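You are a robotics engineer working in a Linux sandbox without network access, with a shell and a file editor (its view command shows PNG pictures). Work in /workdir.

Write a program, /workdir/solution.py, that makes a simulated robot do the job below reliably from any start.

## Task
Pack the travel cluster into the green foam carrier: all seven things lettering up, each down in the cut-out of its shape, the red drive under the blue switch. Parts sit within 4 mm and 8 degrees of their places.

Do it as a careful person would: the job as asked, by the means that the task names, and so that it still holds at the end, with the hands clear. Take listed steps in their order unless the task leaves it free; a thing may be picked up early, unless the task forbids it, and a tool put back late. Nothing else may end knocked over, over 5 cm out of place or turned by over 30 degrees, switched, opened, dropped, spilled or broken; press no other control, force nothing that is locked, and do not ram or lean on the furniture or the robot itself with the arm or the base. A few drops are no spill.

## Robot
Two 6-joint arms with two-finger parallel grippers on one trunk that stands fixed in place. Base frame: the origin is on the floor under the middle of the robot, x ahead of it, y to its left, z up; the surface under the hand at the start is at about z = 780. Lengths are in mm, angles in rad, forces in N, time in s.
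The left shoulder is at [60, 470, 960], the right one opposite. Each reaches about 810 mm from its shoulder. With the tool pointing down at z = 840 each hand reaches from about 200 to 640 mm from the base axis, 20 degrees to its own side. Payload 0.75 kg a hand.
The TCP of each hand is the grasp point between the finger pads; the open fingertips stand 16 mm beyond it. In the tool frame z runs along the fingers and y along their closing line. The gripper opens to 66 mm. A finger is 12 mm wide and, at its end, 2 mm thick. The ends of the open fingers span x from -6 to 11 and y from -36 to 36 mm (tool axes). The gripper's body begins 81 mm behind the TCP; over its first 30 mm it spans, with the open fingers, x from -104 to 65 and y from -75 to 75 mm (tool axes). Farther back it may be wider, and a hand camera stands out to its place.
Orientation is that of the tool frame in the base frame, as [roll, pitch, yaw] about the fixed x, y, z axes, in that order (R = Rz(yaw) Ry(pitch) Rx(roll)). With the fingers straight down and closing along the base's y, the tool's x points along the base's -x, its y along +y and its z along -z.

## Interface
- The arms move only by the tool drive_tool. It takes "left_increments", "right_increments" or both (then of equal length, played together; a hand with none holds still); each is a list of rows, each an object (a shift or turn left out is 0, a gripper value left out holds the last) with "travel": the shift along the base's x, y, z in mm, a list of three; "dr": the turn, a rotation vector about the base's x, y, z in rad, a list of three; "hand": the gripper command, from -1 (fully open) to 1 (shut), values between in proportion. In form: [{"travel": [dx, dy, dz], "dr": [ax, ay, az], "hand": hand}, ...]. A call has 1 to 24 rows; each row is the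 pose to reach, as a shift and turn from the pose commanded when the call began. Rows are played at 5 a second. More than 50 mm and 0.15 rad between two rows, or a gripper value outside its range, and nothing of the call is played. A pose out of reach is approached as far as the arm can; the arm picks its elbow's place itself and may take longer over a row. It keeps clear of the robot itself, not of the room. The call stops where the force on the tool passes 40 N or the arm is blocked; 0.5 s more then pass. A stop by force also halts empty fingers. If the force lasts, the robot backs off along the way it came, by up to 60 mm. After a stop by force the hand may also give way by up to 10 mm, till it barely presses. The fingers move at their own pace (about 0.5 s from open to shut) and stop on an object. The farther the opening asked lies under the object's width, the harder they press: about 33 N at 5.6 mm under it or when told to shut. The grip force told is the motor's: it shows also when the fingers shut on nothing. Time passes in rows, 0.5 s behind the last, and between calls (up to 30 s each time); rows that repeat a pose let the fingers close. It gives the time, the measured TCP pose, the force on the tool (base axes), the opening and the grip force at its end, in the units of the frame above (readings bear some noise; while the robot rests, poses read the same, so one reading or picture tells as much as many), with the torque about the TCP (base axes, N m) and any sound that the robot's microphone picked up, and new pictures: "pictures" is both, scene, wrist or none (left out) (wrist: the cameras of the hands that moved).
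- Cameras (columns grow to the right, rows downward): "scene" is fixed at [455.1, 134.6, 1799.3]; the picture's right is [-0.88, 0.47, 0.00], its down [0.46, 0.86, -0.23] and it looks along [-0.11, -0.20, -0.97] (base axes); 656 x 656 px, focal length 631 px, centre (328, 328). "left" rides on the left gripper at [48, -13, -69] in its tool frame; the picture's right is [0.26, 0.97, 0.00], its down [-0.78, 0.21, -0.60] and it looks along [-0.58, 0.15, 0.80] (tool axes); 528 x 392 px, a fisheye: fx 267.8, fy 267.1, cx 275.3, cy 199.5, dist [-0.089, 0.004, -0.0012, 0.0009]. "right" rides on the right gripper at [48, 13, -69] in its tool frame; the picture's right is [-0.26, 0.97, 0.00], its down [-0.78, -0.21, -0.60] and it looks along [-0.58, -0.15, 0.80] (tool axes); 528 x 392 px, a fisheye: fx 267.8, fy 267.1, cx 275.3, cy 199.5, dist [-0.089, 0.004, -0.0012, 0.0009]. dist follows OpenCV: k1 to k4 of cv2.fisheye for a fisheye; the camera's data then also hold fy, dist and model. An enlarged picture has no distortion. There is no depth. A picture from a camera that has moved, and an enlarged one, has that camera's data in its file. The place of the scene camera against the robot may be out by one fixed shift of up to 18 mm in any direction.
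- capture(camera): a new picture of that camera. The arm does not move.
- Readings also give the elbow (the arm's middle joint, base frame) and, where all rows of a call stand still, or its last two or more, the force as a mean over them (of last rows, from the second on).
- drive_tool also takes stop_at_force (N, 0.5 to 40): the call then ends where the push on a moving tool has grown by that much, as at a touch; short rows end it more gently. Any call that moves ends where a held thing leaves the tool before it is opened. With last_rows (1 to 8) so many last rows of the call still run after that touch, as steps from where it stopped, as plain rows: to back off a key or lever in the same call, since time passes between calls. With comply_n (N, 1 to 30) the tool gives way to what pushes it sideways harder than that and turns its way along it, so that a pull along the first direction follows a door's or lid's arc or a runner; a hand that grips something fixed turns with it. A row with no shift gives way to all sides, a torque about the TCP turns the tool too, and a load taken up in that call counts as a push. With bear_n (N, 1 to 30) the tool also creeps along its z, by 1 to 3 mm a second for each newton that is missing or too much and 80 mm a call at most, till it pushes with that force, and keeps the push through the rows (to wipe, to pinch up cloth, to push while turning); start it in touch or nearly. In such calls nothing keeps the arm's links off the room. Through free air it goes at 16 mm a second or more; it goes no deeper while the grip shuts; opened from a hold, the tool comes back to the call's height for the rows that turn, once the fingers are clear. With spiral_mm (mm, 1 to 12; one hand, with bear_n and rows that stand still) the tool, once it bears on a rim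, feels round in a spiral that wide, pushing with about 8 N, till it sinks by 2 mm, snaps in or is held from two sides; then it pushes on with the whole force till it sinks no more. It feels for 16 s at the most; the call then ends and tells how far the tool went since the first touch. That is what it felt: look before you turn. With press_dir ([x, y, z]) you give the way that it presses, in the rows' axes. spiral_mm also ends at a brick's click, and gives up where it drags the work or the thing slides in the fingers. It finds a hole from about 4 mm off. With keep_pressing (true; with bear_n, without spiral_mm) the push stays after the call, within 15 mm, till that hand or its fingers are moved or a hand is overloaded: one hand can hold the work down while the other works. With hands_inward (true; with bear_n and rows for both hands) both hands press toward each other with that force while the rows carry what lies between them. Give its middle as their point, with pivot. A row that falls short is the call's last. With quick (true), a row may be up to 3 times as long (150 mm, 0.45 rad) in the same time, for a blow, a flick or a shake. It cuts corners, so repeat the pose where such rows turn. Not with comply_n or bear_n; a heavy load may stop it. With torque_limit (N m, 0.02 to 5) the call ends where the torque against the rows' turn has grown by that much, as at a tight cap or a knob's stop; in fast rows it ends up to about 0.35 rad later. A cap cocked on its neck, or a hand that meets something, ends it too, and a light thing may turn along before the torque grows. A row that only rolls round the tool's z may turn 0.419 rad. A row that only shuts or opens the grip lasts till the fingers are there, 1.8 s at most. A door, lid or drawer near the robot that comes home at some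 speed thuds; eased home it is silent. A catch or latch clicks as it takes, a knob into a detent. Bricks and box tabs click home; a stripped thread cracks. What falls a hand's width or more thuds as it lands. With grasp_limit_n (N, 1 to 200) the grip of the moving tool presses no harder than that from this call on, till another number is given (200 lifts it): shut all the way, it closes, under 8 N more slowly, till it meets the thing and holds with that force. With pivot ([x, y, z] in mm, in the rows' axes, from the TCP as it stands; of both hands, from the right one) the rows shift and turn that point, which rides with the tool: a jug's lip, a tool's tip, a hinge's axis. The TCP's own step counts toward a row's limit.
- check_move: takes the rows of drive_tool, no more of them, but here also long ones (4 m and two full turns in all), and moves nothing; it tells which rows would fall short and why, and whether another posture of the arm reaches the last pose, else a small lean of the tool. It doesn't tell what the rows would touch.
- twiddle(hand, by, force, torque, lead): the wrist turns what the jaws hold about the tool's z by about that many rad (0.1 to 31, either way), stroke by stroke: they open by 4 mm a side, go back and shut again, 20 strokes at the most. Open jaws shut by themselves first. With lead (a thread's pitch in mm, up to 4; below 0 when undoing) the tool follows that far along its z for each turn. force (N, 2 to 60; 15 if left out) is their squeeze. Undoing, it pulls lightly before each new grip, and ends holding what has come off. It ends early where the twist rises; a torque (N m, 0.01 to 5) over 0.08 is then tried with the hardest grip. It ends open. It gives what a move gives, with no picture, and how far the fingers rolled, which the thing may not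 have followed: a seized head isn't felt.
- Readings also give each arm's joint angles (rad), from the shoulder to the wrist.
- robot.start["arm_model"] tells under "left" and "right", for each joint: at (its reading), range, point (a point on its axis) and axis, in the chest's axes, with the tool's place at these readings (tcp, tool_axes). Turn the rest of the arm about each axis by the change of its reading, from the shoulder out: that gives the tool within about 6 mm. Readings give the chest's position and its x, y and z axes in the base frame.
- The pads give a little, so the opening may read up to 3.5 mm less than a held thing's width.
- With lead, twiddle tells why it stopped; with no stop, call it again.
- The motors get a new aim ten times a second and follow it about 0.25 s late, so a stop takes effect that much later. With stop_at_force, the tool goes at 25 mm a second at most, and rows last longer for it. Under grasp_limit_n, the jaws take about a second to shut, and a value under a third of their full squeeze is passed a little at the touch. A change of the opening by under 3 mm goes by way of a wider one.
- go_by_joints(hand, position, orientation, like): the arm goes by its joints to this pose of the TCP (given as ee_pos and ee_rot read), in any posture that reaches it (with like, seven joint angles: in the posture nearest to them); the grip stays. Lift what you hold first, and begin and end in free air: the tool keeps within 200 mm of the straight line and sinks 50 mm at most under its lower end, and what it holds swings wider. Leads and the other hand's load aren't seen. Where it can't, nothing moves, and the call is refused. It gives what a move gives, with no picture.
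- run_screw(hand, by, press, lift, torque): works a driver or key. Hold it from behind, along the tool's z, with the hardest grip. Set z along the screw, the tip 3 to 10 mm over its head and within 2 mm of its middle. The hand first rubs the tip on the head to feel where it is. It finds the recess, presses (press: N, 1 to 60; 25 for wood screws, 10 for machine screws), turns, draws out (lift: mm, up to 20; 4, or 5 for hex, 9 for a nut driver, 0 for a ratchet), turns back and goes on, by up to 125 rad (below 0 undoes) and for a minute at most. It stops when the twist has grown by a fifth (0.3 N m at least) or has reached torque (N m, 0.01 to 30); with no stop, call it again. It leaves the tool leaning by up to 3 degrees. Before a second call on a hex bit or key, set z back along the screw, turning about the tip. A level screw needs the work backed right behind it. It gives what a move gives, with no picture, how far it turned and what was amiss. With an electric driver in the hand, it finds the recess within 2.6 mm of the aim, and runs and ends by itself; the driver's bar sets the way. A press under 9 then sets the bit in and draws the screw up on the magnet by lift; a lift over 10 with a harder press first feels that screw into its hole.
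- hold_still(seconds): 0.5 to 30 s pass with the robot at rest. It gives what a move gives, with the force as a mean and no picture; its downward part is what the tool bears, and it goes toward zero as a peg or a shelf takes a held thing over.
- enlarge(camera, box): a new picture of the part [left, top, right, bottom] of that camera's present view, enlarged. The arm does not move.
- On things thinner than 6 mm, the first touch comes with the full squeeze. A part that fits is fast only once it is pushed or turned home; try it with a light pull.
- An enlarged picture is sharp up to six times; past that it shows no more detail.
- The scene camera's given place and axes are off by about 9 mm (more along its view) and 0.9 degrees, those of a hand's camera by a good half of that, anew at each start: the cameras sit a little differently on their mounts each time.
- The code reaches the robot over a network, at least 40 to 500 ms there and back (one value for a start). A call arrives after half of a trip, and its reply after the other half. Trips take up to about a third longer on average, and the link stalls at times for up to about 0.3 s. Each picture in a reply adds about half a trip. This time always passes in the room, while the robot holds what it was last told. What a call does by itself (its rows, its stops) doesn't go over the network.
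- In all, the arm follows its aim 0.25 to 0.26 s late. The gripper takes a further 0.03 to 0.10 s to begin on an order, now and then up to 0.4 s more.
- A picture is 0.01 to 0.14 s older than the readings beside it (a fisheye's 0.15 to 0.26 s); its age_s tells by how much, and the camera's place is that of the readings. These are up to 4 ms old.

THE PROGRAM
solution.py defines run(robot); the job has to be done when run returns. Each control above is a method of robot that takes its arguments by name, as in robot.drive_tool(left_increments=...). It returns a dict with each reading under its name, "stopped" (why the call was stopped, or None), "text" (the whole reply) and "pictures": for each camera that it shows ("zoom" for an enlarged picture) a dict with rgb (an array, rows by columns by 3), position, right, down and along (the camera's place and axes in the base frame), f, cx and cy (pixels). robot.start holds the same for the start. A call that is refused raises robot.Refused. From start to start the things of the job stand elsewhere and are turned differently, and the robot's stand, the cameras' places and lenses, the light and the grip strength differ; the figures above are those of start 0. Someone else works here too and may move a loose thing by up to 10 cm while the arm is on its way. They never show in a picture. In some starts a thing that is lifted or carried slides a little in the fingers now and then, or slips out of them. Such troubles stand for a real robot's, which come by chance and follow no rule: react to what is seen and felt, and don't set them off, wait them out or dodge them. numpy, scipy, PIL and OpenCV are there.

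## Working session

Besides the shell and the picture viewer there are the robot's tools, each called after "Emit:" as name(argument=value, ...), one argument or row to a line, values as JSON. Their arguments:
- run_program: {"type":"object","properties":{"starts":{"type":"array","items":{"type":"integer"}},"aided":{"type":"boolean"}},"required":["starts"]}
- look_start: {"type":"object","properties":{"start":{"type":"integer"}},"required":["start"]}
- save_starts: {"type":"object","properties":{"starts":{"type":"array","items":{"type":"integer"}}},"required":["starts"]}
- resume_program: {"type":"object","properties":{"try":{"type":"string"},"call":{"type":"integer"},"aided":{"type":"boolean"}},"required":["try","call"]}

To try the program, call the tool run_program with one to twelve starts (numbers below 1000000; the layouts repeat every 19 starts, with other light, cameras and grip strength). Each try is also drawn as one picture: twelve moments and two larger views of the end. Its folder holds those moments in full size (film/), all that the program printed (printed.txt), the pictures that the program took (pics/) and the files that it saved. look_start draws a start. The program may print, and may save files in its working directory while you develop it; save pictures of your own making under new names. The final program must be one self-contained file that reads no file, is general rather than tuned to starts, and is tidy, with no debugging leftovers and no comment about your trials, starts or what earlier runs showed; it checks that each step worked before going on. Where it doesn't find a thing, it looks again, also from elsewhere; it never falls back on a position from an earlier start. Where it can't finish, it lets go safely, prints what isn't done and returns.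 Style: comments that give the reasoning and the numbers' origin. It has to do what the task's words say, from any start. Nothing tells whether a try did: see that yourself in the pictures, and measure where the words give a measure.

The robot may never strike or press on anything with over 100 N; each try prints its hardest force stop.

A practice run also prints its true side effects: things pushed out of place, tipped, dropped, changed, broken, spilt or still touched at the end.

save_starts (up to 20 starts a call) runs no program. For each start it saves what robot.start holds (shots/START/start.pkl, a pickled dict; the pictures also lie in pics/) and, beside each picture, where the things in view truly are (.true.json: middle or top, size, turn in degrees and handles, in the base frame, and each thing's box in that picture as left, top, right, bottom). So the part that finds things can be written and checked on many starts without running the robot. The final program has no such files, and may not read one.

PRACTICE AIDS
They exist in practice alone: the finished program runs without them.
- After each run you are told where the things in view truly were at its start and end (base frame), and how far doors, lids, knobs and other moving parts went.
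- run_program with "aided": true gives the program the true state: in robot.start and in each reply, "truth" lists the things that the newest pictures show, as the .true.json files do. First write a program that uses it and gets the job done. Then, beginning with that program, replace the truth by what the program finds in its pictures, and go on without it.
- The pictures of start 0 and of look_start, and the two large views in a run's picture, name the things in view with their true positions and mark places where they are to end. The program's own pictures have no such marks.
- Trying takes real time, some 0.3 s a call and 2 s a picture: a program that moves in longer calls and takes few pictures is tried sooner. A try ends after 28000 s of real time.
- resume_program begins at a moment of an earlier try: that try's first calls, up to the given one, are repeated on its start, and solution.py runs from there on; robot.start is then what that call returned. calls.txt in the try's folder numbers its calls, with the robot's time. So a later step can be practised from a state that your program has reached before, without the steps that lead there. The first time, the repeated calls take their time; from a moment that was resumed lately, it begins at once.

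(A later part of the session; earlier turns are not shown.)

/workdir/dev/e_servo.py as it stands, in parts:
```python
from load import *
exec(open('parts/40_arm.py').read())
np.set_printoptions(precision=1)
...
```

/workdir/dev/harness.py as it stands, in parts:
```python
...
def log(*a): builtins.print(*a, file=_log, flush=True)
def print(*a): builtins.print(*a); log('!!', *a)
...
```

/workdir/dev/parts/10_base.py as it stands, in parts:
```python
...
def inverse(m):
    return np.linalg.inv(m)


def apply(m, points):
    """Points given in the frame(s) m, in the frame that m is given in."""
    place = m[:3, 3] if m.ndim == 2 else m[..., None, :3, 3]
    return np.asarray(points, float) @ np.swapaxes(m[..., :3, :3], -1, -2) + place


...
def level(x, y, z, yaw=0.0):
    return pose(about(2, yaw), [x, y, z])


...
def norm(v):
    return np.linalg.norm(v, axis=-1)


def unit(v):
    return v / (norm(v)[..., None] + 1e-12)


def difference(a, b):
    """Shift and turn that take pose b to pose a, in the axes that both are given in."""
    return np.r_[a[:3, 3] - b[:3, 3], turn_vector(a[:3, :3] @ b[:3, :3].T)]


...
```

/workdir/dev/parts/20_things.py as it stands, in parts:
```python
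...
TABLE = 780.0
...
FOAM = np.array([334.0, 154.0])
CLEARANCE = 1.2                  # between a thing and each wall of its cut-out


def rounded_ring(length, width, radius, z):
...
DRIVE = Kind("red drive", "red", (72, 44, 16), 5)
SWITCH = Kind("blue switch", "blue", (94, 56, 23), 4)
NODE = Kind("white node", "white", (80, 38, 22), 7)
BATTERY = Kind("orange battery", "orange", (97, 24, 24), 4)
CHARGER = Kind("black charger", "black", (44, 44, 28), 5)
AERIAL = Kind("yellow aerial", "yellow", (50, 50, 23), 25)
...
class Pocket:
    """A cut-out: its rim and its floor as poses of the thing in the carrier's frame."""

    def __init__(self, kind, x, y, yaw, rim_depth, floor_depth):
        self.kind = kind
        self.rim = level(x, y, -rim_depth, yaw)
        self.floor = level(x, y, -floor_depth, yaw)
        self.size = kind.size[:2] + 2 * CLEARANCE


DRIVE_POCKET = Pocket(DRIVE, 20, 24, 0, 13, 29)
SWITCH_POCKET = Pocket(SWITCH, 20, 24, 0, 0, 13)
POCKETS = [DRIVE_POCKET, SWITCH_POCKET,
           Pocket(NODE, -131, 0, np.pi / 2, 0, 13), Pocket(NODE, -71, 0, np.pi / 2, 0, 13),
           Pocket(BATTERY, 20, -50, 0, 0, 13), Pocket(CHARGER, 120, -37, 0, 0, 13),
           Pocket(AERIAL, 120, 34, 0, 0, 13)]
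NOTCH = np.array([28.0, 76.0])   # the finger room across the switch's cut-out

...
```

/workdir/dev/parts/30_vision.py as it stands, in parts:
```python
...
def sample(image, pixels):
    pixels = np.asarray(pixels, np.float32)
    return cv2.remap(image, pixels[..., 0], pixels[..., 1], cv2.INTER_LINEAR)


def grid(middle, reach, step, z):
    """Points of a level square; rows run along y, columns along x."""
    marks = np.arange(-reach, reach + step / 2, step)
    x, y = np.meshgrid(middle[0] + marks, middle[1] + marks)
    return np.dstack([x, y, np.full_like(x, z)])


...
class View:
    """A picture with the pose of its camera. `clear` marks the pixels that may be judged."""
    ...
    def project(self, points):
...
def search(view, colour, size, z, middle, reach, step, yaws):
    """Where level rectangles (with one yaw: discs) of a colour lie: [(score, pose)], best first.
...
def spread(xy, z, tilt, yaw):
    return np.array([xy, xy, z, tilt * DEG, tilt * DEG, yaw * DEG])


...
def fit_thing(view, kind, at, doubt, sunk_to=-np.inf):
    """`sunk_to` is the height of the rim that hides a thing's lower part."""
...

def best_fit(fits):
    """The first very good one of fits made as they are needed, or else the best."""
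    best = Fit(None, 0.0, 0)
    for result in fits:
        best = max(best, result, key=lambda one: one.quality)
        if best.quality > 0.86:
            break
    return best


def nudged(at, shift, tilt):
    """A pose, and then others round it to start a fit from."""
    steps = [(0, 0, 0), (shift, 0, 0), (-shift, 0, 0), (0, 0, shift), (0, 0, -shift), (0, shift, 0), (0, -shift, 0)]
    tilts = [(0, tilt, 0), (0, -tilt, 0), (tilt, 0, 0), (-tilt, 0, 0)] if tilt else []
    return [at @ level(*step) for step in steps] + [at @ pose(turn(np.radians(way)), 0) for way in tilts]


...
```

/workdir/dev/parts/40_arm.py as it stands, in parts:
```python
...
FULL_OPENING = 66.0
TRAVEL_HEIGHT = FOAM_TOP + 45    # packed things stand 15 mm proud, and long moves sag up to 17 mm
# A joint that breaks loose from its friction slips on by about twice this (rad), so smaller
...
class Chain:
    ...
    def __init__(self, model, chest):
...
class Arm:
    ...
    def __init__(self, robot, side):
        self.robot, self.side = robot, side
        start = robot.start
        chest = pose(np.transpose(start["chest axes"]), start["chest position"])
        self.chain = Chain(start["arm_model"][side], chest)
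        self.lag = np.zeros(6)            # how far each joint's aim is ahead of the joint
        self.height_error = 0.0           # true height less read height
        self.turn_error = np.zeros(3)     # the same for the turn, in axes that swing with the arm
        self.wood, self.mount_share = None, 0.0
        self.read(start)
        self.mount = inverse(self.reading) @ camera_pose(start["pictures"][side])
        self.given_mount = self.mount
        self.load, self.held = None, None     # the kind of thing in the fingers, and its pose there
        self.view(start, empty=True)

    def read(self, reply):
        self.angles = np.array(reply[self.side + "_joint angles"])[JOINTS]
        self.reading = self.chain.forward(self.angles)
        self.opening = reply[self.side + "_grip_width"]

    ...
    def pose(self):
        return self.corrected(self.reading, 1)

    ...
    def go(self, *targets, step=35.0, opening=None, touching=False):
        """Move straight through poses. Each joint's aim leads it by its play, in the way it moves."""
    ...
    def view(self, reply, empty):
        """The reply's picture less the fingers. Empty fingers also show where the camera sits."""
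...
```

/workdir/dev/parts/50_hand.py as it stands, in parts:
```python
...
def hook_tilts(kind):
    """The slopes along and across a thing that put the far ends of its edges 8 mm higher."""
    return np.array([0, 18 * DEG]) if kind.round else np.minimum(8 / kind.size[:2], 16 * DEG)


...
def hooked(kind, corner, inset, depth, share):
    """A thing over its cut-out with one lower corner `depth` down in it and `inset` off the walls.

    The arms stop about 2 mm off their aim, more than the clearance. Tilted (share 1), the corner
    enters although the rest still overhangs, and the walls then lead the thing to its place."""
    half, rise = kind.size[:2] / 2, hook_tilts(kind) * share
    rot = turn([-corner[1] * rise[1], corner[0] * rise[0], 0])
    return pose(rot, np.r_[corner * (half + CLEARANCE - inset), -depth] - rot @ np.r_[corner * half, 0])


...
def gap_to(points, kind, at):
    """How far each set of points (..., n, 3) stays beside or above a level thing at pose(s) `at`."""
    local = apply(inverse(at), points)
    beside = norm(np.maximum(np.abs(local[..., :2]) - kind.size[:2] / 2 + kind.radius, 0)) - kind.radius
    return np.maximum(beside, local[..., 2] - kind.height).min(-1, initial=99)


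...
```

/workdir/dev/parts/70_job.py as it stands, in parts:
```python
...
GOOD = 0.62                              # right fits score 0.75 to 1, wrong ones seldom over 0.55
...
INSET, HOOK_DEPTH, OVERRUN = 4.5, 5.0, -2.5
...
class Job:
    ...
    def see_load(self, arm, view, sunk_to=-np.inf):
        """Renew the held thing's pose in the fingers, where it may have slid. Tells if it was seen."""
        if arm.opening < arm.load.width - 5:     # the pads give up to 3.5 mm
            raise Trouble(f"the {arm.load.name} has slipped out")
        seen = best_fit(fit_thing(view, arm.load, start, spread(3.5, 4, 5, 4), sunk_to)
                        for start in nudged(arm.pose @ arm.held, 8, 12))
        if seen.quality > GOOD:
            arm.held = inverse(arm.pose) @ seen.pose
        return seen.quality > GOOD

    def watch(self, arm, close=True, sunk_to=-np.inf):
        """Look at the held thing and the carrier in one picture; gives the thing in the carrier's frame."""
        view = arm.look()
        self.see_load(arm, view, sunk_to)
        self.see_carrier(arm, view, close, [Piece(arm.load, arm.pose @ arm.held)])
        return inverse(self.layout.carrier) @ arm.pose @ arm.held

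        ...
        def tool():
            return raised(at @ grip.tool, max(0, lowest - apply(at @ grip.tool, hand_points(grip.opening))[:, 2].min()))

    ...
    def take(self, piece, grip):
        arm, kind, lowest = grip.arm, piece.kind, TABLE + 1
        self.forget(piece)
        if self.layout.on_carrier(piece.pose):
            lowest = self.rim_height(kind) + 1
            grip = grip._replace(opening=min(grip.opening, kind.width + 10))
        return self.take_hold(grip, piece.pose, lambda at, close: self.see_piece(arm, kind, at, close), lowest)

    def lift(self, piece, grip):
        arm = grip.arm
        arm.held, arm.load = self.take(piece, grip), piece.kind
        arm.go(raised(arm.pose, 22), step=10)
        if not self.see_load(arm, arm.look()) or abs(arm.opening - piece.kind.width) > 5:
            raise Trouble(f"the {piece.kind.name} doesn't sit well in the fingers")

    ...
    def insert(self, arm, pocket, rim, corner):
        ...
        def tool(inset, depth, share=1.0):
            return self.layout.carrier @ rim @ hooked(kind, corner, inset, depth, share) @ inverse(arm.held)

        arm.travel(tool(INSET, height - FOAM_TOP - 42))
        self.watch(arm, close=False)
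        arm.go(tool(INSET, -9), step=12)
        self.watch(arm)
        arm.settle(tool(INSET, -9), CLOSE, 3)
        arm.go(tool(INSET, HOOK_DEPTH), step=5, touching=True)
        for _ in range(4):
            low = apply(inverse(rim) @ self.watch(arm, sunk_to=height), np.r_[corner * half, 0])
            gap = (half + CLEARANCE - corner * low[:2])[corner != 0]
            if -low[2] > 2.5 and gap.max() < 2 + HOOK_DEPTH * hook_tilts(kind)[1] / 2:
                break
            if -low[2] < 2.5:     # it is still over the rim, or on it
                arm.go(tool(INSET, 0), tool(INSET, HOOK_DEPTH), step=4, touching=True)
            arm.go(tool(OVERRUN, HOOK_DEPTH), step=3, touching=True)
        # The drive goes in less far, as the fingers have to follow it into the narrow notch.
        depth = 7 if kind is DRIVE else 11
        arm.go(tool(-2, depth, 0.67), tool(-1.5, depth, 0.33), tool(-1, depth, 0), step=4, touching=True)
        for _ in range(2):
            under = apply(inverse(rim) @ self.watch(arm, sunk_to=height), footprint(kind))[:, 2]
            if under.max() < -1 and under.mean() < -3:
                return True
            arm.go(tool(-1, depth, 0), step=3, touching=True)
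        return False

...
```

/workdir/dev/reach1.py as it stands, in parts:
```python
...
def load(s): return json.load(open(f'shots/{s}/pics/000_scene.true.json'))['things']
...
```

View /tmp/a.png

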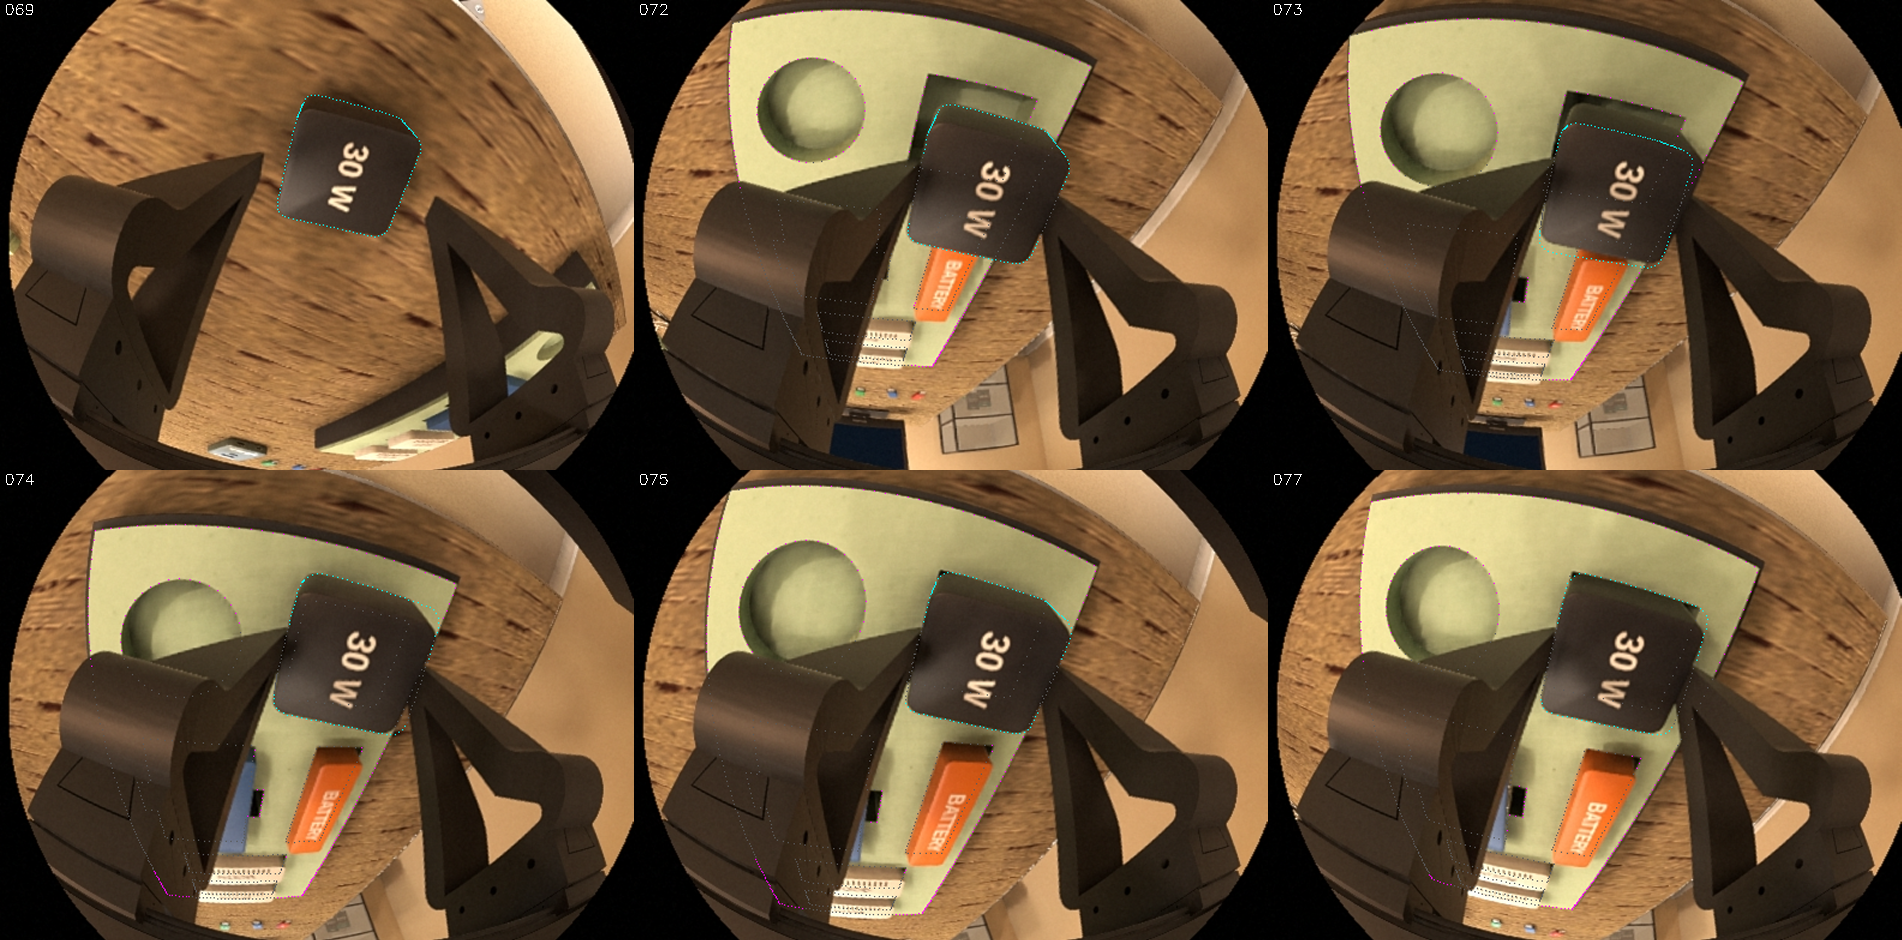

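```bash
cd /workdir/dev; cat load.py; cat > e_still.py <<'EOF'
import sys, pickle, glob, re
from load import *
K={k.name:k for k in (DRIVE,SWITCH,NODE,BATTERY,CHARGER,AERIAL)}
def loadview(f):
    d,fits=pickle.load(open(f,'rb'))
    pic=dict(rgb=d['rgb'],f=d['focal'][0],fy=d['focal'][1],cx=d['centre'][0],cy=d['centre'][1],dist=d['bend'])
    return View(pic,d['pose'],d['wood']),fits
def lettering(view,kind,at):
    points=grid((0,0),50,0.5,kind.height).reshape(-1,3)
    points=points[(np.abs(points[:,:2])<kind.size[:2]/2-4).all(1)&(~np.array(kind.round)|(norm(points[:,:2])<kind.width/2-4))]
    g=np.sqrt(view.light.mean(2))
    detail=cv2.GaussianBlur(g,(0,0),1)-cv2.GaussianBlur(g,(0,0),3)
    return unit(sample(detail,view.project(apply(at,points))[None])[0])
if __name__=='__main__':
  run=sys.argv[1]; ref=None
  for line in open(run+'/log.txt'):
    if line.startswith('=='): print(line.strip()); ref=None; closed=False
    m=re.search(r'open ([\d.]+)',line)
    if m: op=float(m[1])
    m=re.match(r'\s+#(\d+) W (\w+ \w+) at',line)
    if m and m[2] in K and op<K[m[2]].width+2:
        k=K[m[2]]; v,fits=loadview(f'{run}/dbg/{int(m[1]):03d}.pkl')
        at=[f for f in fits if f[0]==k.name][0][-1][0]; inc=inverse(v.pose)@at
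        if ref is None: ref=(inc,lettering(v,k,at))
        else:
            print('  ',m[1],'ncc %.2f'%(lettering(v,k,v.pose@ref[0])@ref[1]),'refit ncc %.2f'%(lettering(v,k,at)@ref[1]),(difference(inverse(ref[0])@inc,np.eye(4))*[1,1,1,57,57,57]).round(1))
EOF
python3 e_still.py ../runs/016_start6
```

```text
import glob,pickle,json,time,sys
exec(''.join(open(f).read() for f in sorted(glob.glob('/workdir/dev/parts/[1-9]*.py'))))
np.set_printoptions(precision=2,suppress=True,linewidth=200)
U6=np.array([1,1,1,57.3,57.3,57.3])
PAL=np.array([(120,80,40),(120,200,120),(255,255,255),(0,0,0),(0,0,255),(255,0,0),(255,140,0),(255,255,0)],np.uint8)
def start(s): return pickle.load(open(f'/workdir/shots/{s}/start.pkl','rb'))
def truth(s,c='scene'): return json.load(open(f'/workdir/shots/{s}/pics/000_{c}.true.json'))['things']
def tile(ims,n,path='/tmp/a.png'):
    ims=list(ims)
    while len(ims)%n: ims.append(ims[0]*0)
    cv2.imwrite(path,np.vstack([np.hstack(ims[i:i+n]) for i in range(0,len(ims),n)])[...,::-1])
def dots(im,uv,c=(255,0,255),k=1):
    for p in uv:
        x,y=int(round((p[0]+.5)*k-.5)),int(round((p[1]+.5)*k-.5))
        if 0<=x<im.shape[1] and 0<=y<im.shape[0]: im[y,x]=c
def ee(r,h): return pose(Rotation.from_euler('xyz',r[h+'_ee_rot']).as_matrix(),r[h+'_ee_pos'])
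KINDS={'drive':DRIVE,'switch':SWITCH,'node':NODE,'battery':BATTERY,'charger':CHARGER,'aerial':AERIAL}
== pack red drive from [301.9  63.7 779.5] left lean -0 t=35
   8 ncc 0.99 refit ncc 0.96 [-0.1 -0.1  0.4  0.2  0.3  0.1]
   9 ncc 0.99 refit ncc 0.98 [ 0.1  0.   0.2 -0.1 -0.2 -0. ]
   10 ncc 0.99 refit ncc 0.81 [ 0.6  0.2 -0.3  0.6  0.2  0.1]
   11 ncc 0.99 refit ncc -0.03 [ 1.8  0.3 -1.   0.9  1.8  0.3]
   12 ncc 0.99 refit ncc 0.90 [ 0.6  0.3 -0.4  0.8 -0.1  0.1]
   13 ncc 0.99 refit ncc 0.60 [ 0.8  0.1 -0.4  0.2  0.9  0.2]
== pack blue switch from [436.  397.7 778.8] left lean -0 t=114
   19 ncc 0.99 refit ncc 0.98 [-0.3 -0.1  0.4  0.1  0.3 -0.2]
   20 ncc 0.99 refit ncc 0.94 [-0.2  0.1 -0.   0.7  0.1  0. ]
   21 ncc 0.99 refit ncc 0.99 [-0.2 -0.1  0.2 -0.1  0.2  0. ]
   22 ncc 0.99 refit ncc 0.99 [-0.2 -0.1  0.3 -0.2  0.2  0. ]
   23 ncc 0.98 refit ncc 0.98 [-0.1 -0.1  0.3 -0.1 -0.3 -0.1]
   24 ncc 0.98 refit ncc 0.98 [-0.1 -0.1  0.3 -0.1 -0.4 -0.1]
   25 ncc 0.99 refit ncc 0.99 [-0.1 -0.1  0.3 -0.2 -0.3 -0.1]
   26 ncc 0.99 refit ncc 0.98 [-0.1 -0.1  0.2  0.  -0.3 -0.1]
   27 ncc 0.99 refit ncc 0.96 [-0.  -0.1  0.1 -0.1 -0.6 -0. ]
   28 ncc 0.99 refit ncc 0.98 [ 0.1 -0.1  0.1  0.1 -0.6 -0. ]
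   29 ncc 0.98 refit ncc 0.99 [-0.  -0.1  0.2 -0.2 -0.4 -0. ]
== pack white node from [297.7 413.2 779.5] left lean -0 t=213
   36 ncc 0.99 refit ncc 0.92 [-0.1  0.2 -0.8  0.7  0.6 -0.3]
   37 ncc 0.99 refit ncc 0.91 [-0.2  0.1 -0.6  0.5  1.1 -0.1]
   38 ncc 0.99 refit ncc 0.91 [-0.2 -0.  -0.5 -0.   1.3  0.1]
   39 ncc 0.99 refit ncc 0.91 [-0.3  0.2 -0.6  0.9  0.7 -0.3]
   40 ncc 0.98 refit ncc 0.91 [-0.2  0.2 -0.7  0.7  1.1 -0.1]
== pack white node from [347.4 -44.2 779.9] left lean -10 t=275
   46 ncc 0.99 refit ncc 0.78 [-0.2 -0.1  0.7 -0.5  1.2 -0.2]
   47 ncc 0.99 refit ncc 0.97 [ 0.1 -0.2 -0.1 -1.  -0.4 -0.1]
   48 ncc 0.99 refit ncc 0.99 [-0.  -0.  -0.  -0.1  0.1  0.1]
   49 ncc 0.99 refit ncc 0.97 [ 0.1  0.  -0.3 -0.3 -0.4 -0.1]
   50 ncc 0.99 refit ncc 0.97 [ 0.2  0.  -0.3 -0.3 -0.6 -0.2]
== pack orange battery from [461.3  69.8 779.6] left lean -10 t=347
   56 ncc 0.99 refit ncc 0.99 [ 0.1 -0.   0.1 -0.2 -0.1  0. ]
   57 ncc 0.99 refit ncc 0.99 [ 0.1 -0.   0.1 -0.1 -0.1  0.1]
   58 ncc 0.99 refit ncc 0.98 [ 0.1 -0.  -0.1 -0.1  0.2 -0. ]
   59 ncc 0.99 refit ncc 0.97 [-0.1 -0.  -0.1 -0.2  0.8 -0.2]
   60 ncc 0.98 refit ncc 0.75 [-0.2 -0.7 -0.5 -1.4  1.9 -0.6]
== relay black charger from [ 445.2 -222.7  780. ] to [322. -16.] right lean -0 t=425
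   66 ncc 0.99 refit ncc 0.99 [ 0.4 -0.2 -0.3 -0.1 -0.4  0.2]
== pack black charger from [322. -16. 780.] left lean -0 t=460
   71 ncc 0.99 refit ncc 0.92 [-1.  -0.8  0.8 -0.8  1.7 -1.5]
   72 ncc 0.99 refit ncc 0.89 [-0.6 -0.5  0.4 -0.8  1.5 -1.1]
   73 ncc 0.99 refit ncc 0.15 [  6.7  -3.3  -1.6  -5.5 -10.2  -0.8]
   74 ncc 0.99 refit ncc -0.22 [  1.2  -1.9   3.9  -4.7 -14.2  -2.2]
   75 ncc 0.99 refit ncc 0.11 [-1.2 -1.9  2.2 -3.3 -2.  -2.7]
   76 ncc 0.98 refit ncc 0.88 [-1.5 -1.4  1.4 -1.9  2.3 -1.5]
   77 ncc 0.99 refit ncc -0.18 [  0.4  -1.3   4.   -2.7 -12.5  -1.3]
== relay yellow aerial from [ 312.4 -362.7  779.9] to [306. -32.] right lean -0 t=543
   83 ncc 0.97 refit ncc 0.93 [-0.   0.1  0.   0.5  0.5 -0.4]
== pack yellow aerial from [306. -32. 780.] left lean -0 t=575
   88 ncc 0.99 refit ncc 0.98 [-0.1 -0.   0.2  0.   0.5  0.2]
   89 ncc 0.99 refit ncc 0.90 [-0.1 -0.1  0.3 -0.5  0.4  0.5]
   90 ncc 0.99 refit ncc 0.87 [-0.  -0.2  0.2  0.1  0.5  2.1]
   91 ncc 0.99 refit ncc 0.28 [ 0.  -1.3  1.5  1.2  0.5  3.3]
   92 ncc 0.99 refit ncc -0.15 [-1.3 -1.6  2.8 -5.6  0.9  2.5]
```

```bash
cd /workdir/dev; python3 - <<'EOF'
import re
def sub(f,a,b,n=1):
    s=open(f).read(); assert s.count(a)>=1,(f,a); open(f,'w').write(s.replace(a,b) if n==0 else s.replace(a,b,n))
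f='parts/20_things.py'
sub(f,'''    def __init__(self, kind, x, y, yaw, rim_depth, floor_depth):
        self.kind = kind
        self.rim = level(x, y, -rim_depth, yaw)
        self.floor = level(x, y, -floor_depth, yaw)
''','''    def __init__(self, kind, x, y, yaw=0.0, rim=0.0, top=PROUD):
        self.kind = kind
        self.rim = level(x, y, rim, yaw)
        self.floor = level(x, y, top - kind.height, yaw)
''')
sub(f,'''DRIVE_POCKET = Pocket(DRIVE, 20, 24, 0, 13, 29)
SWITCH_POCKET = Pocket(SWITCH, 20, 24, 0, 0, 13)
POCKETS = [DRIVE_POCKET, SWITCH_POCKET,
           Pocket(NODE, -131, 0, np.pi / 2, 0, 13), Pocket(NODE, -71, 0, np.pi / 2, 0, 13),
           Pocket(BATTERY, 20, -50, 0, 0, 13), Pocket(CHARGER, 120, -37, 0, 0, 13),
           Pocket(AERIAL, 120, 34, 0, 0, 13)]
''','''DRIVE_POCKET = Pocket(DRIVE, 20, 24, rim=-12, top=-13)     # it is cut into the floor of the next
SWITCH_POCKET = Pocket(SWITCH, 20, 24)
POCKETS = [DRIVE_POCKET, SWITCH_POCKET, Pocket(NODE, -131, 0, np.pi / 2), Pocket(NODE, -71, 0, np.pi / 2),
           Pocket(BATTERY, 20, -50), Pocket(CHARGER, 120, -37), Pocket(AERIAL, 120, 34)]
''')
sub(f,'''CLEARANCE = 1.2                  # between a thing and each wall of its cut-out
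''','''CLEARANCE = 1.2                  # between a thing and each wall of its cut-out
PROUD = 11.0                     # how far the packed things stand over the foam
''')
f='parts/30_vision.py'
sub(f,'''def best_fit(fits):''','''def lettering(view, kind, at):
    """The fine detail on a thing's top as a unit vector. It is alike only within about a pixel."""
    points = grid((0, 0), kind.length / 2, 0.5, kind.height).reshape(-1, 3)
    points = points[gap_to(points[:, None] * [1, 1, 0], kind, np.eye(4)) < -3.5]
    grey = np.sqrt(view.light.mean(2))
    detail = cv2.GaussianBlur(grey, (0, 0), 1) - cv2.GaussianBlur(grey, (0, 0), 3)
    return unit(sample(detail, view.project(apply(at, points))[None])[0])


def best_fit(fits):''')
f='parts/40_arm.py'
sub(f,"packed things stand 15 mm proud","packed things stand 11 mm proud")
sub(f,'''        self.load, self.held = None, None     # the kind of thing in the fingers, and its pose there
''','''        self.load, self.held = None, None     # the kind of thing in the fingers, and its pose there
        self.mark, self.sure = 0.0, 0.0       # its lettering when that pose was fitted; the fit's quality
''')
f='parts/70_job.py'
sub(f,'''        seen = best_fit(fit_thing(view, arm.load, start, spread(3.5, 4, 5, 4), sunk_to)
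                        for start in nudged(arm.pose @ arm.held, 8, 12))
        if seen.quality > GOOD:
            arm.held = inverse(arm.pose) @ seen.pose
        return seen.quality > GOOD
''','''        # In the shade of a cut-out the outline is unsure, so a pose is kept while the lettering stays put.
        still = np.sum(lettering(view, arm.load, arm.pose @ arm.held) * arm.mark) > 0.85
        if still and (sunk_to > TABLE or arm.sure > 0.95):
            return True
        seen = best_fit(fit_thing(view, arm.load, start, spread(3.5, 4, 5, 4), sunk_to)
                        for start in nudged(arm.pose @ arm.held, 8, 12)[:1 if still else None])
        if seen.quality > (arm.sure if still else GOOD):
            arm.held, arm.sure = inverse(arm.pose) @ seen.pose, seen.quality
            arm.mark = lettering(view, arm.load, seen.pose)
        return still or seen.quality > GOOD
''')
sub(f,'''        arm.held, arm.load = self.take(piece, grip), piece.kind
''','''        arm.held, arm.load, arm.mark = self.take(piece, grip), piece.kind, 0.0
''')
s=open(f).read()
a=s.index('        arm.go(tool(INSET, HOOK_DEPTH), step=5, touching=True)\n'); b=s.index('        # The drive goes in less far')
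s=s[:a]+'''        arm.go(tool(INSET, HOOK_DEPTH), step=5, touching=True)
        # First to the end wall. Then the whole long edge comes down, and the side wall sets it straight.
        for axis, before, after, share in [(0, INSET, (OVERRUN, INSET), 1), (1, (-1.5, INSET), (-1, OVERRUN), (0, 1))]:
            if axis and not kind.round:
                arm.go(tool(before, HOOK_DEPTH, (0.5, 1)), tool(before, HOOK_DEPTH, share), step=4, touching=True)
            for _ in range(3 * abs(corner[axis])):
                low = apply(inverse(rim) @ self.watch(arm, sunk_to=height), np.r_[corner * half, 0])
                gap = half[axis] + CLEARANCE - corner[axis] * low[axis]
                if -low[2] < 2.5:     # it is still over the rim, or on it
                    arm.go(tool(before, 0, share), tool(before, HOOK_DEPTH, share), step=4, touching=True)
                elif gap < 1.5 + HOOK_DEPTH * hook_tilts(kind)[axis] / 2:
                    break
                arm.go(tool(after, HOOK_DEPTH, share), step=3, touching=True)
'''+s[b:]
s=s.replace('arm.go(tool(-2, depth, 0.67), tool(-1.5, depth, 0.33), tool(-1, depth, 0), step=4, touching=True)','arm.go(tool((-1, -2), depth, (0, 0.6)), tool(-1, depth, 0), step=4, touching=True)')
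open(f,'w').write(s)
f='parts/50_hand.py'
sub(f,"half, rise = kind.size[:2] / 2, hook_tilts(kind) * share","half, rise = kind.size[:2] / 2, hook_tilts(kind) * np.array(share)")
sub(f,"(half + CLEARANCE - inset)","(half + CLEARANCE - np.array(inset))")
EOF
grep -n "def gap_to" -A6 parts/50_hand.py; cat mk.sh; ./mk.sh harness.py; python3 -c "
from load import *
print(len(lettering(View(start(0)['pictures']['left'],np.eye(4)),SWITCH,level(0,0,100))))"
```

```text
71:def gap_to(points, kind, at):
72-    """How far each set of points (..., n, 3) stays beside or above a level thing at pose(s) `at`."""
73-    local = apply(inverse(at), points)
74-    beside = norm(np.maximum(np.abs(local[..., :2]) - kind.size[:2] / 2 + kind.radius, 0)) - kind.radius
75-    return np.maximum(beside, local[..., 2] - kind.height).min(-1, initial=99)
76-
77-
#!/bin/bash
cd /workdir/dev; cat parts/[1-9]*.py "$@" > ../solution.py; python3 -m py_compile ../solution.py && wc -l ../solution.py
1662 ../solution.py
16781
```

Emit:
run_program(
  starts=[38,39,40,41],
)

```text
start 38: the program ran to its end; ended at 574 s after 298 calls; force stops 0; side effects: none; picture: runs/017_start38/film.png
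truly, at the start (base frame, mm): green foam carrier middle [469.0, 111.0, 797.0], turned -2.0 degrees; red pocket drive middle [339.0, -190.0, 788.0], turned -48.0 degrees; blue pocket switch middle [460.0, 279.0, 791.0], turned -14.0 degrees; white slim node middle [304.0, 297.0, 791.0], turned 165.0 degrees; white slim node middle [500.0, -141.0, 791.0], turned -161.0 degrees; orange battery middle [467.0, -384.0, 792.0], turned -35.0 degrees; black charger middle [337.0, -331.0, 794.0], turned -118.0 degrees; yellow puck aerial middle [398.0, -53.0, 791.0], turned 153.0 degrees; foam wedge middle [556.0, -313.0, 789.0], turned -90.0 degrees; thin foam sliver middle [620.0, -366.0, 781.0], turned -90.0 degrees
truly, at the end (base frame, mm): green foam carrier middle [446.0, 92.0, 797.0], turned -10.0 degrees; blue pocket switch middle [470.0, 114.0, 813.0], turned -10.0 degrees; white slim node middle [378.0, 105.0, 814.0], turned -100.0 degrees; white slim node middle [318.0, 114.0, 814.0], turned -100.0 degrees; orange battery middle [456.0, 39.0, 813.0], turned -10.0 degrees; black charger middle [557.0, 34.0, 811.0], turned 80.0 degrees; yellow puck aerial middle [571.0, 104.0, 813.0], turned 172.0 degrees
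truly, parts that move: charge level button slides from 0 (shut) to 1 (open) mm: -0 at the start, -0 to -0 on the way, -0 at the end
All seven things are packed.

start 39: the program ran to its end; ended at 596 s after 316 calls; force stops 0; side effects: none; picture: runs/017_start39/film.png
truly, at the start (base frame, mm): green foam carrier middle [474.0, 112.0, 797.0], turned 10.0 degrees; red pocket drive middle [453.0, -266.0, 788.0], turned 117.0 degrees; blue pocket switch middle [556.0, 319.0, 791.0], turned -101.0 degrees; white slim node middle [336.0, 320.0, 791.0], turned 17.0 degrees; white slim node middle [407.0, -62.0, 791.0], turned -102.0 degrees; orange battery middle [300.0, -65.0, 792.0], turned 45.0 degrees; black charger middle [471.0, -415.0, 794.0], turned -59.0 degrees; yellow puck aerial middle [533.0, -108.0, 791.0], turned 3.0 degrees; foam wedge middle [556.0, -313.0, 789.0], turned -90.0 degrees
truly, at the end (base frame, mm): green foam carrier middle [456.0, 88.0, 797.0], turned 7.0 degrees; blue pocket switch middle [474.0, 115.0, 813.0], turned 7.0 degrees; white slim node middle [387.0, 77.0, 814.0], turned -83.0 degrees; white slim node middle [328.0, 70.0, 814.0], turned -83.0 degrees; orange battery middle [482.0, 39.0, 813.0], turned -173.0 degrees; black charger middle [579.0, 65.0, 811.0], turned 7.0 degrees; yellow puck aerial middle [571.0, 136.0, 813.0], turned 114.0 degrees
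truly, parts that move: charge level button slides from 0 (shut) to 1 (open) mm: -0 at the start, -0 to -0 on the way, -0 at the end
the yellow aerial is no longer where it was
All seven things are packed.

start 40: the program ran to its end; ended at 628 s after 333 calls; force stops 0; side effects: none; picture: runs/017_start40/film.png
truly, at the start (base frame, mm): green foam carrier middle [457.0, 109.0, 797.0], turned 1.0 degrees; red pocket drive middle [354.0, -248.0, 788.0], turned -90.0 degrees; blue pocket switch middle [481.0, 328.0, 791.0], turned 15.0 degrees; white slim node middle [337.0, 308.0, 791.0], turned -56.0 degrees; white slim node middle [320.0, -132.0, 791.0], turned 159.0 degrees; orange battery middle [432.0, -341.0, 792.0], turned -20.0 degrees; black charger middle [457.0, -49.0, 794.0], turned 25.0 degrees; yellow puck aerial middle [579.0, -130.0, 791.0], turned -20.0 degrees
truly, at the end (base frame, mm): green foam carrier middle [439.0, 89.0, 797.0], turned -1.0 degrees; blue pocket switch middle [458.0, 114.0, 813.0], turned -1.0 degrees; white slim node middle [369.0, 89.0, 814.0], turned -91.0 degrees; white slim node middle [308.0, 90.0, 814.0], turned 89.0 degrees; orange battery middle [459.0, 38.0, 813.0], turned -1.0 degrees; black charger middle [557.0, 50.0, 811.0], turned 89.0 degrees; yellow puck aerial middle [559.0, 121.0, 813.0], turned 17.0 degrees
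truly, parts that move: charge level button slides from 0 (shut) to 1 (open) mm: -0 at the start, -0 to -0 on the way, -0 at the end
the right arm was stopped: stopped in row 9 (right hand): the held thing left the tool; the commanded pose is now the measured one
the blue switch is not down in its cut-out
All seven things are packed.

start 41: the program ran to its end; ended at 600 s after 307 calls; force stops 0; side effects: none; picture: runs/017_start41/film.png
truly, at the start (base frame, mm): green foam carrier middle [415.0, -45.0, 797.0], turned -90.0 degrees; red pocket drive middle [290.0, -171.0, 788.0], turned 81.0 degrees; blue pocket switch middle [500.0, 222.0, 791.0], turned 2.0 degrees; white slim node middle [329.0, 229.0, 791.0], turned 90.0 degrees; white slim node middle [530.0, -295.0, 791.0], turned -1.0 degrees; orange battery middle [357.0, -500.0, 792.0], turned -160.0 degrees; black charger middle [582.0, -116.0, 794.0], turned 119.0 degrees; yellow puck aerial middle [373.0, -371.0, 791.0], turned 141.0 degrees
truly, at the end (base frame, mm): green foam carrier middle [393.0, -48.0, 797.0], turned -77.0 degrees; blue pocket switch middle [421.0, -64.0, 813.0], turned -77.0 degrees; white slim node middle [364.0, 80.0, 814.0], turned 12.0 degrees; white slim node middle [378.0, 20.0, 814.0], turned -167.0 degrees; orange battery middle [350.0, -79.0, 813.0], turned -77.0 degrees; black charger middle [385.0, -173.0, 811.0], turned 103.0 degrees; yellow puck aerial middle [453.0, -158.0, 813.0], turned -176.0 degrees
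truly, parts that move: charge level button slides from 0 (shut) to 1 (open) mm: -0 at the start, -0 to -0 on the way, -0 at the end
the blue switch is not down in its cut-out
All seven things are packed.
```

```bash
cd /workdir; for s in 38 39 40 41; do echo "#### $s"; grep -E "^==|^!!|inserted False" runs/017_start$s/log.txt | cut -c1-150; done
```

```text
#### 38
== pack white node from [300.2 294.6 779.8] left lean -0 t=33
== pack yellow aerial from [399.8 -55.3 779.9] left lean -20 t=117
== pack white node from [ 502.9 -142.1  779. ] right lean -26 t=187
== relay red drive from [ 343.8 -192.4  779.2] to [322. -32.] right lean -0 t=278
== pack red drive from [322. -32. 780.] left lean -0 t=314
== pack blue switch from [455.7 278.8 779.1] left lean -0 t=388
== drag carrier [ -40. -120.  -45.] left lean -20 t=445
== pack orange battery from [ 474.8 -381.8  779.2] right lean -0 t=490
  -- inserted False
== pack black charger from [ 344.5 -330.9  779.7] right lean -10 t=656
== drag carrier [34.5 96.8 32.7] left lean -10 t=733
!! All seven things are packed.
#### 39
== pack white node from [335.9 320.7 779.9] left lean -0 t=32
== pack orange battery from [296.8 -65.7 779.4] left lean -20 t=98
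  -- inserted False
== pack white node from [404.8 -62.5 779.8] right lean -20 t=247
== relay yellow aerial from [ 530.9 -109.8  779.8] to [434. -32.] right lean -10 t=316
!! the yellow aerial is no longer where it was
== drag carrier [ -80. -140.  -15.] left lean -10 t=344
== drag carrier [-20. -60. -15.] right lean 10 t=389
== pack red drive from [ 448.4 -268.1  779.2] right lean -0 t=419
== pack black charger from [ 466.9 -415.6  779.9] right lean -0 t=483
== pack blue switch from [556.5 316.7 779.1] left lean -20 t=556
== pack yellow aerial from [ 616.1 -125.9  779.8] right lean -26 t=638
  -- inserted False
== drag carrier [ 76.6 172.9  26.7] left lean -26 t=757
!! All seven things are packed.
#### 40
== pack white node from [331.9 304.5 779.6] left lean -0 t=33
== pack white node from [ 317.3 -135.   779.8] right lean -20 t=103
!! the right arm was stopped: stopped in row 9 (right hand): the held thing left the tool; the commanded pose is now the measured one
== pack black charger from [454.  -50.8 779.9] left lean -26 t=141
== relay yellow aerial from [ 577.6 -131.5  779.8] to [386. -32.] right lean -20 t=230
== pack yellow aerial from [386. -32. 780.] left lean -10 t=282
== drag carrier [ -40. -100.    0.] left lean -0 t=351
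== pack white node from [ 310.4 -144.3  779.8] right lean -0 t=391
== pack orange battery from [ 430.7 -343.6  779.6] right lean -20 t=467
== relay red drive from [ 351.5 -251.7  779.2] to [ 322. -112.] right lean -0 t=539
== pack red drive from [ 322. -112.  780.] left lean -20 t=568
== pack blue switch from [475.9 325.  779.3] left lean -0 t=651
== drag carrier [14.9 64.6 -2.9] left lean -0 t=704
!! the blue switch is not down in its cut-out
== pack blue switch from [458.9 106.5 801.3] left lean -0 t=743
!! All seven things are packed.
#### 41
== drag black charger [-33.  -22.6   0. ] right lean -20 t=34
== pack white node from [321.  228.5 780.3] left lean -0 t=87
== pack orange battery from [ 356.7 -498.6  777.1] right lean -0 t=158
== pack yellow aerial from [ 373.8 -371.5  779.4] right lean -0 t=225
== pack black charger from [ 548.8 -136.4  779.8] right lean 10 t=293
== drag carrier [-20.   0.  15.] left lean -0 t=366
== pack white node from [ 529.5 -294.1  779.3] right lean -10 t=397
  -- inserted False
== drag carrier [ 0. 20.  0.] right lean -10 t=534
== pack red drive from [ 287.  -173.4  779.5] right lean -10 t=561
== pack blue switch from [492.9 222.3 779.1] left lean -26 t=635
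!! the blue switch is not down in its cut-out
== pack blue switch from [423.4 -61.1 801.5] right lean -0 t=722
!! All seven things are packed.
```

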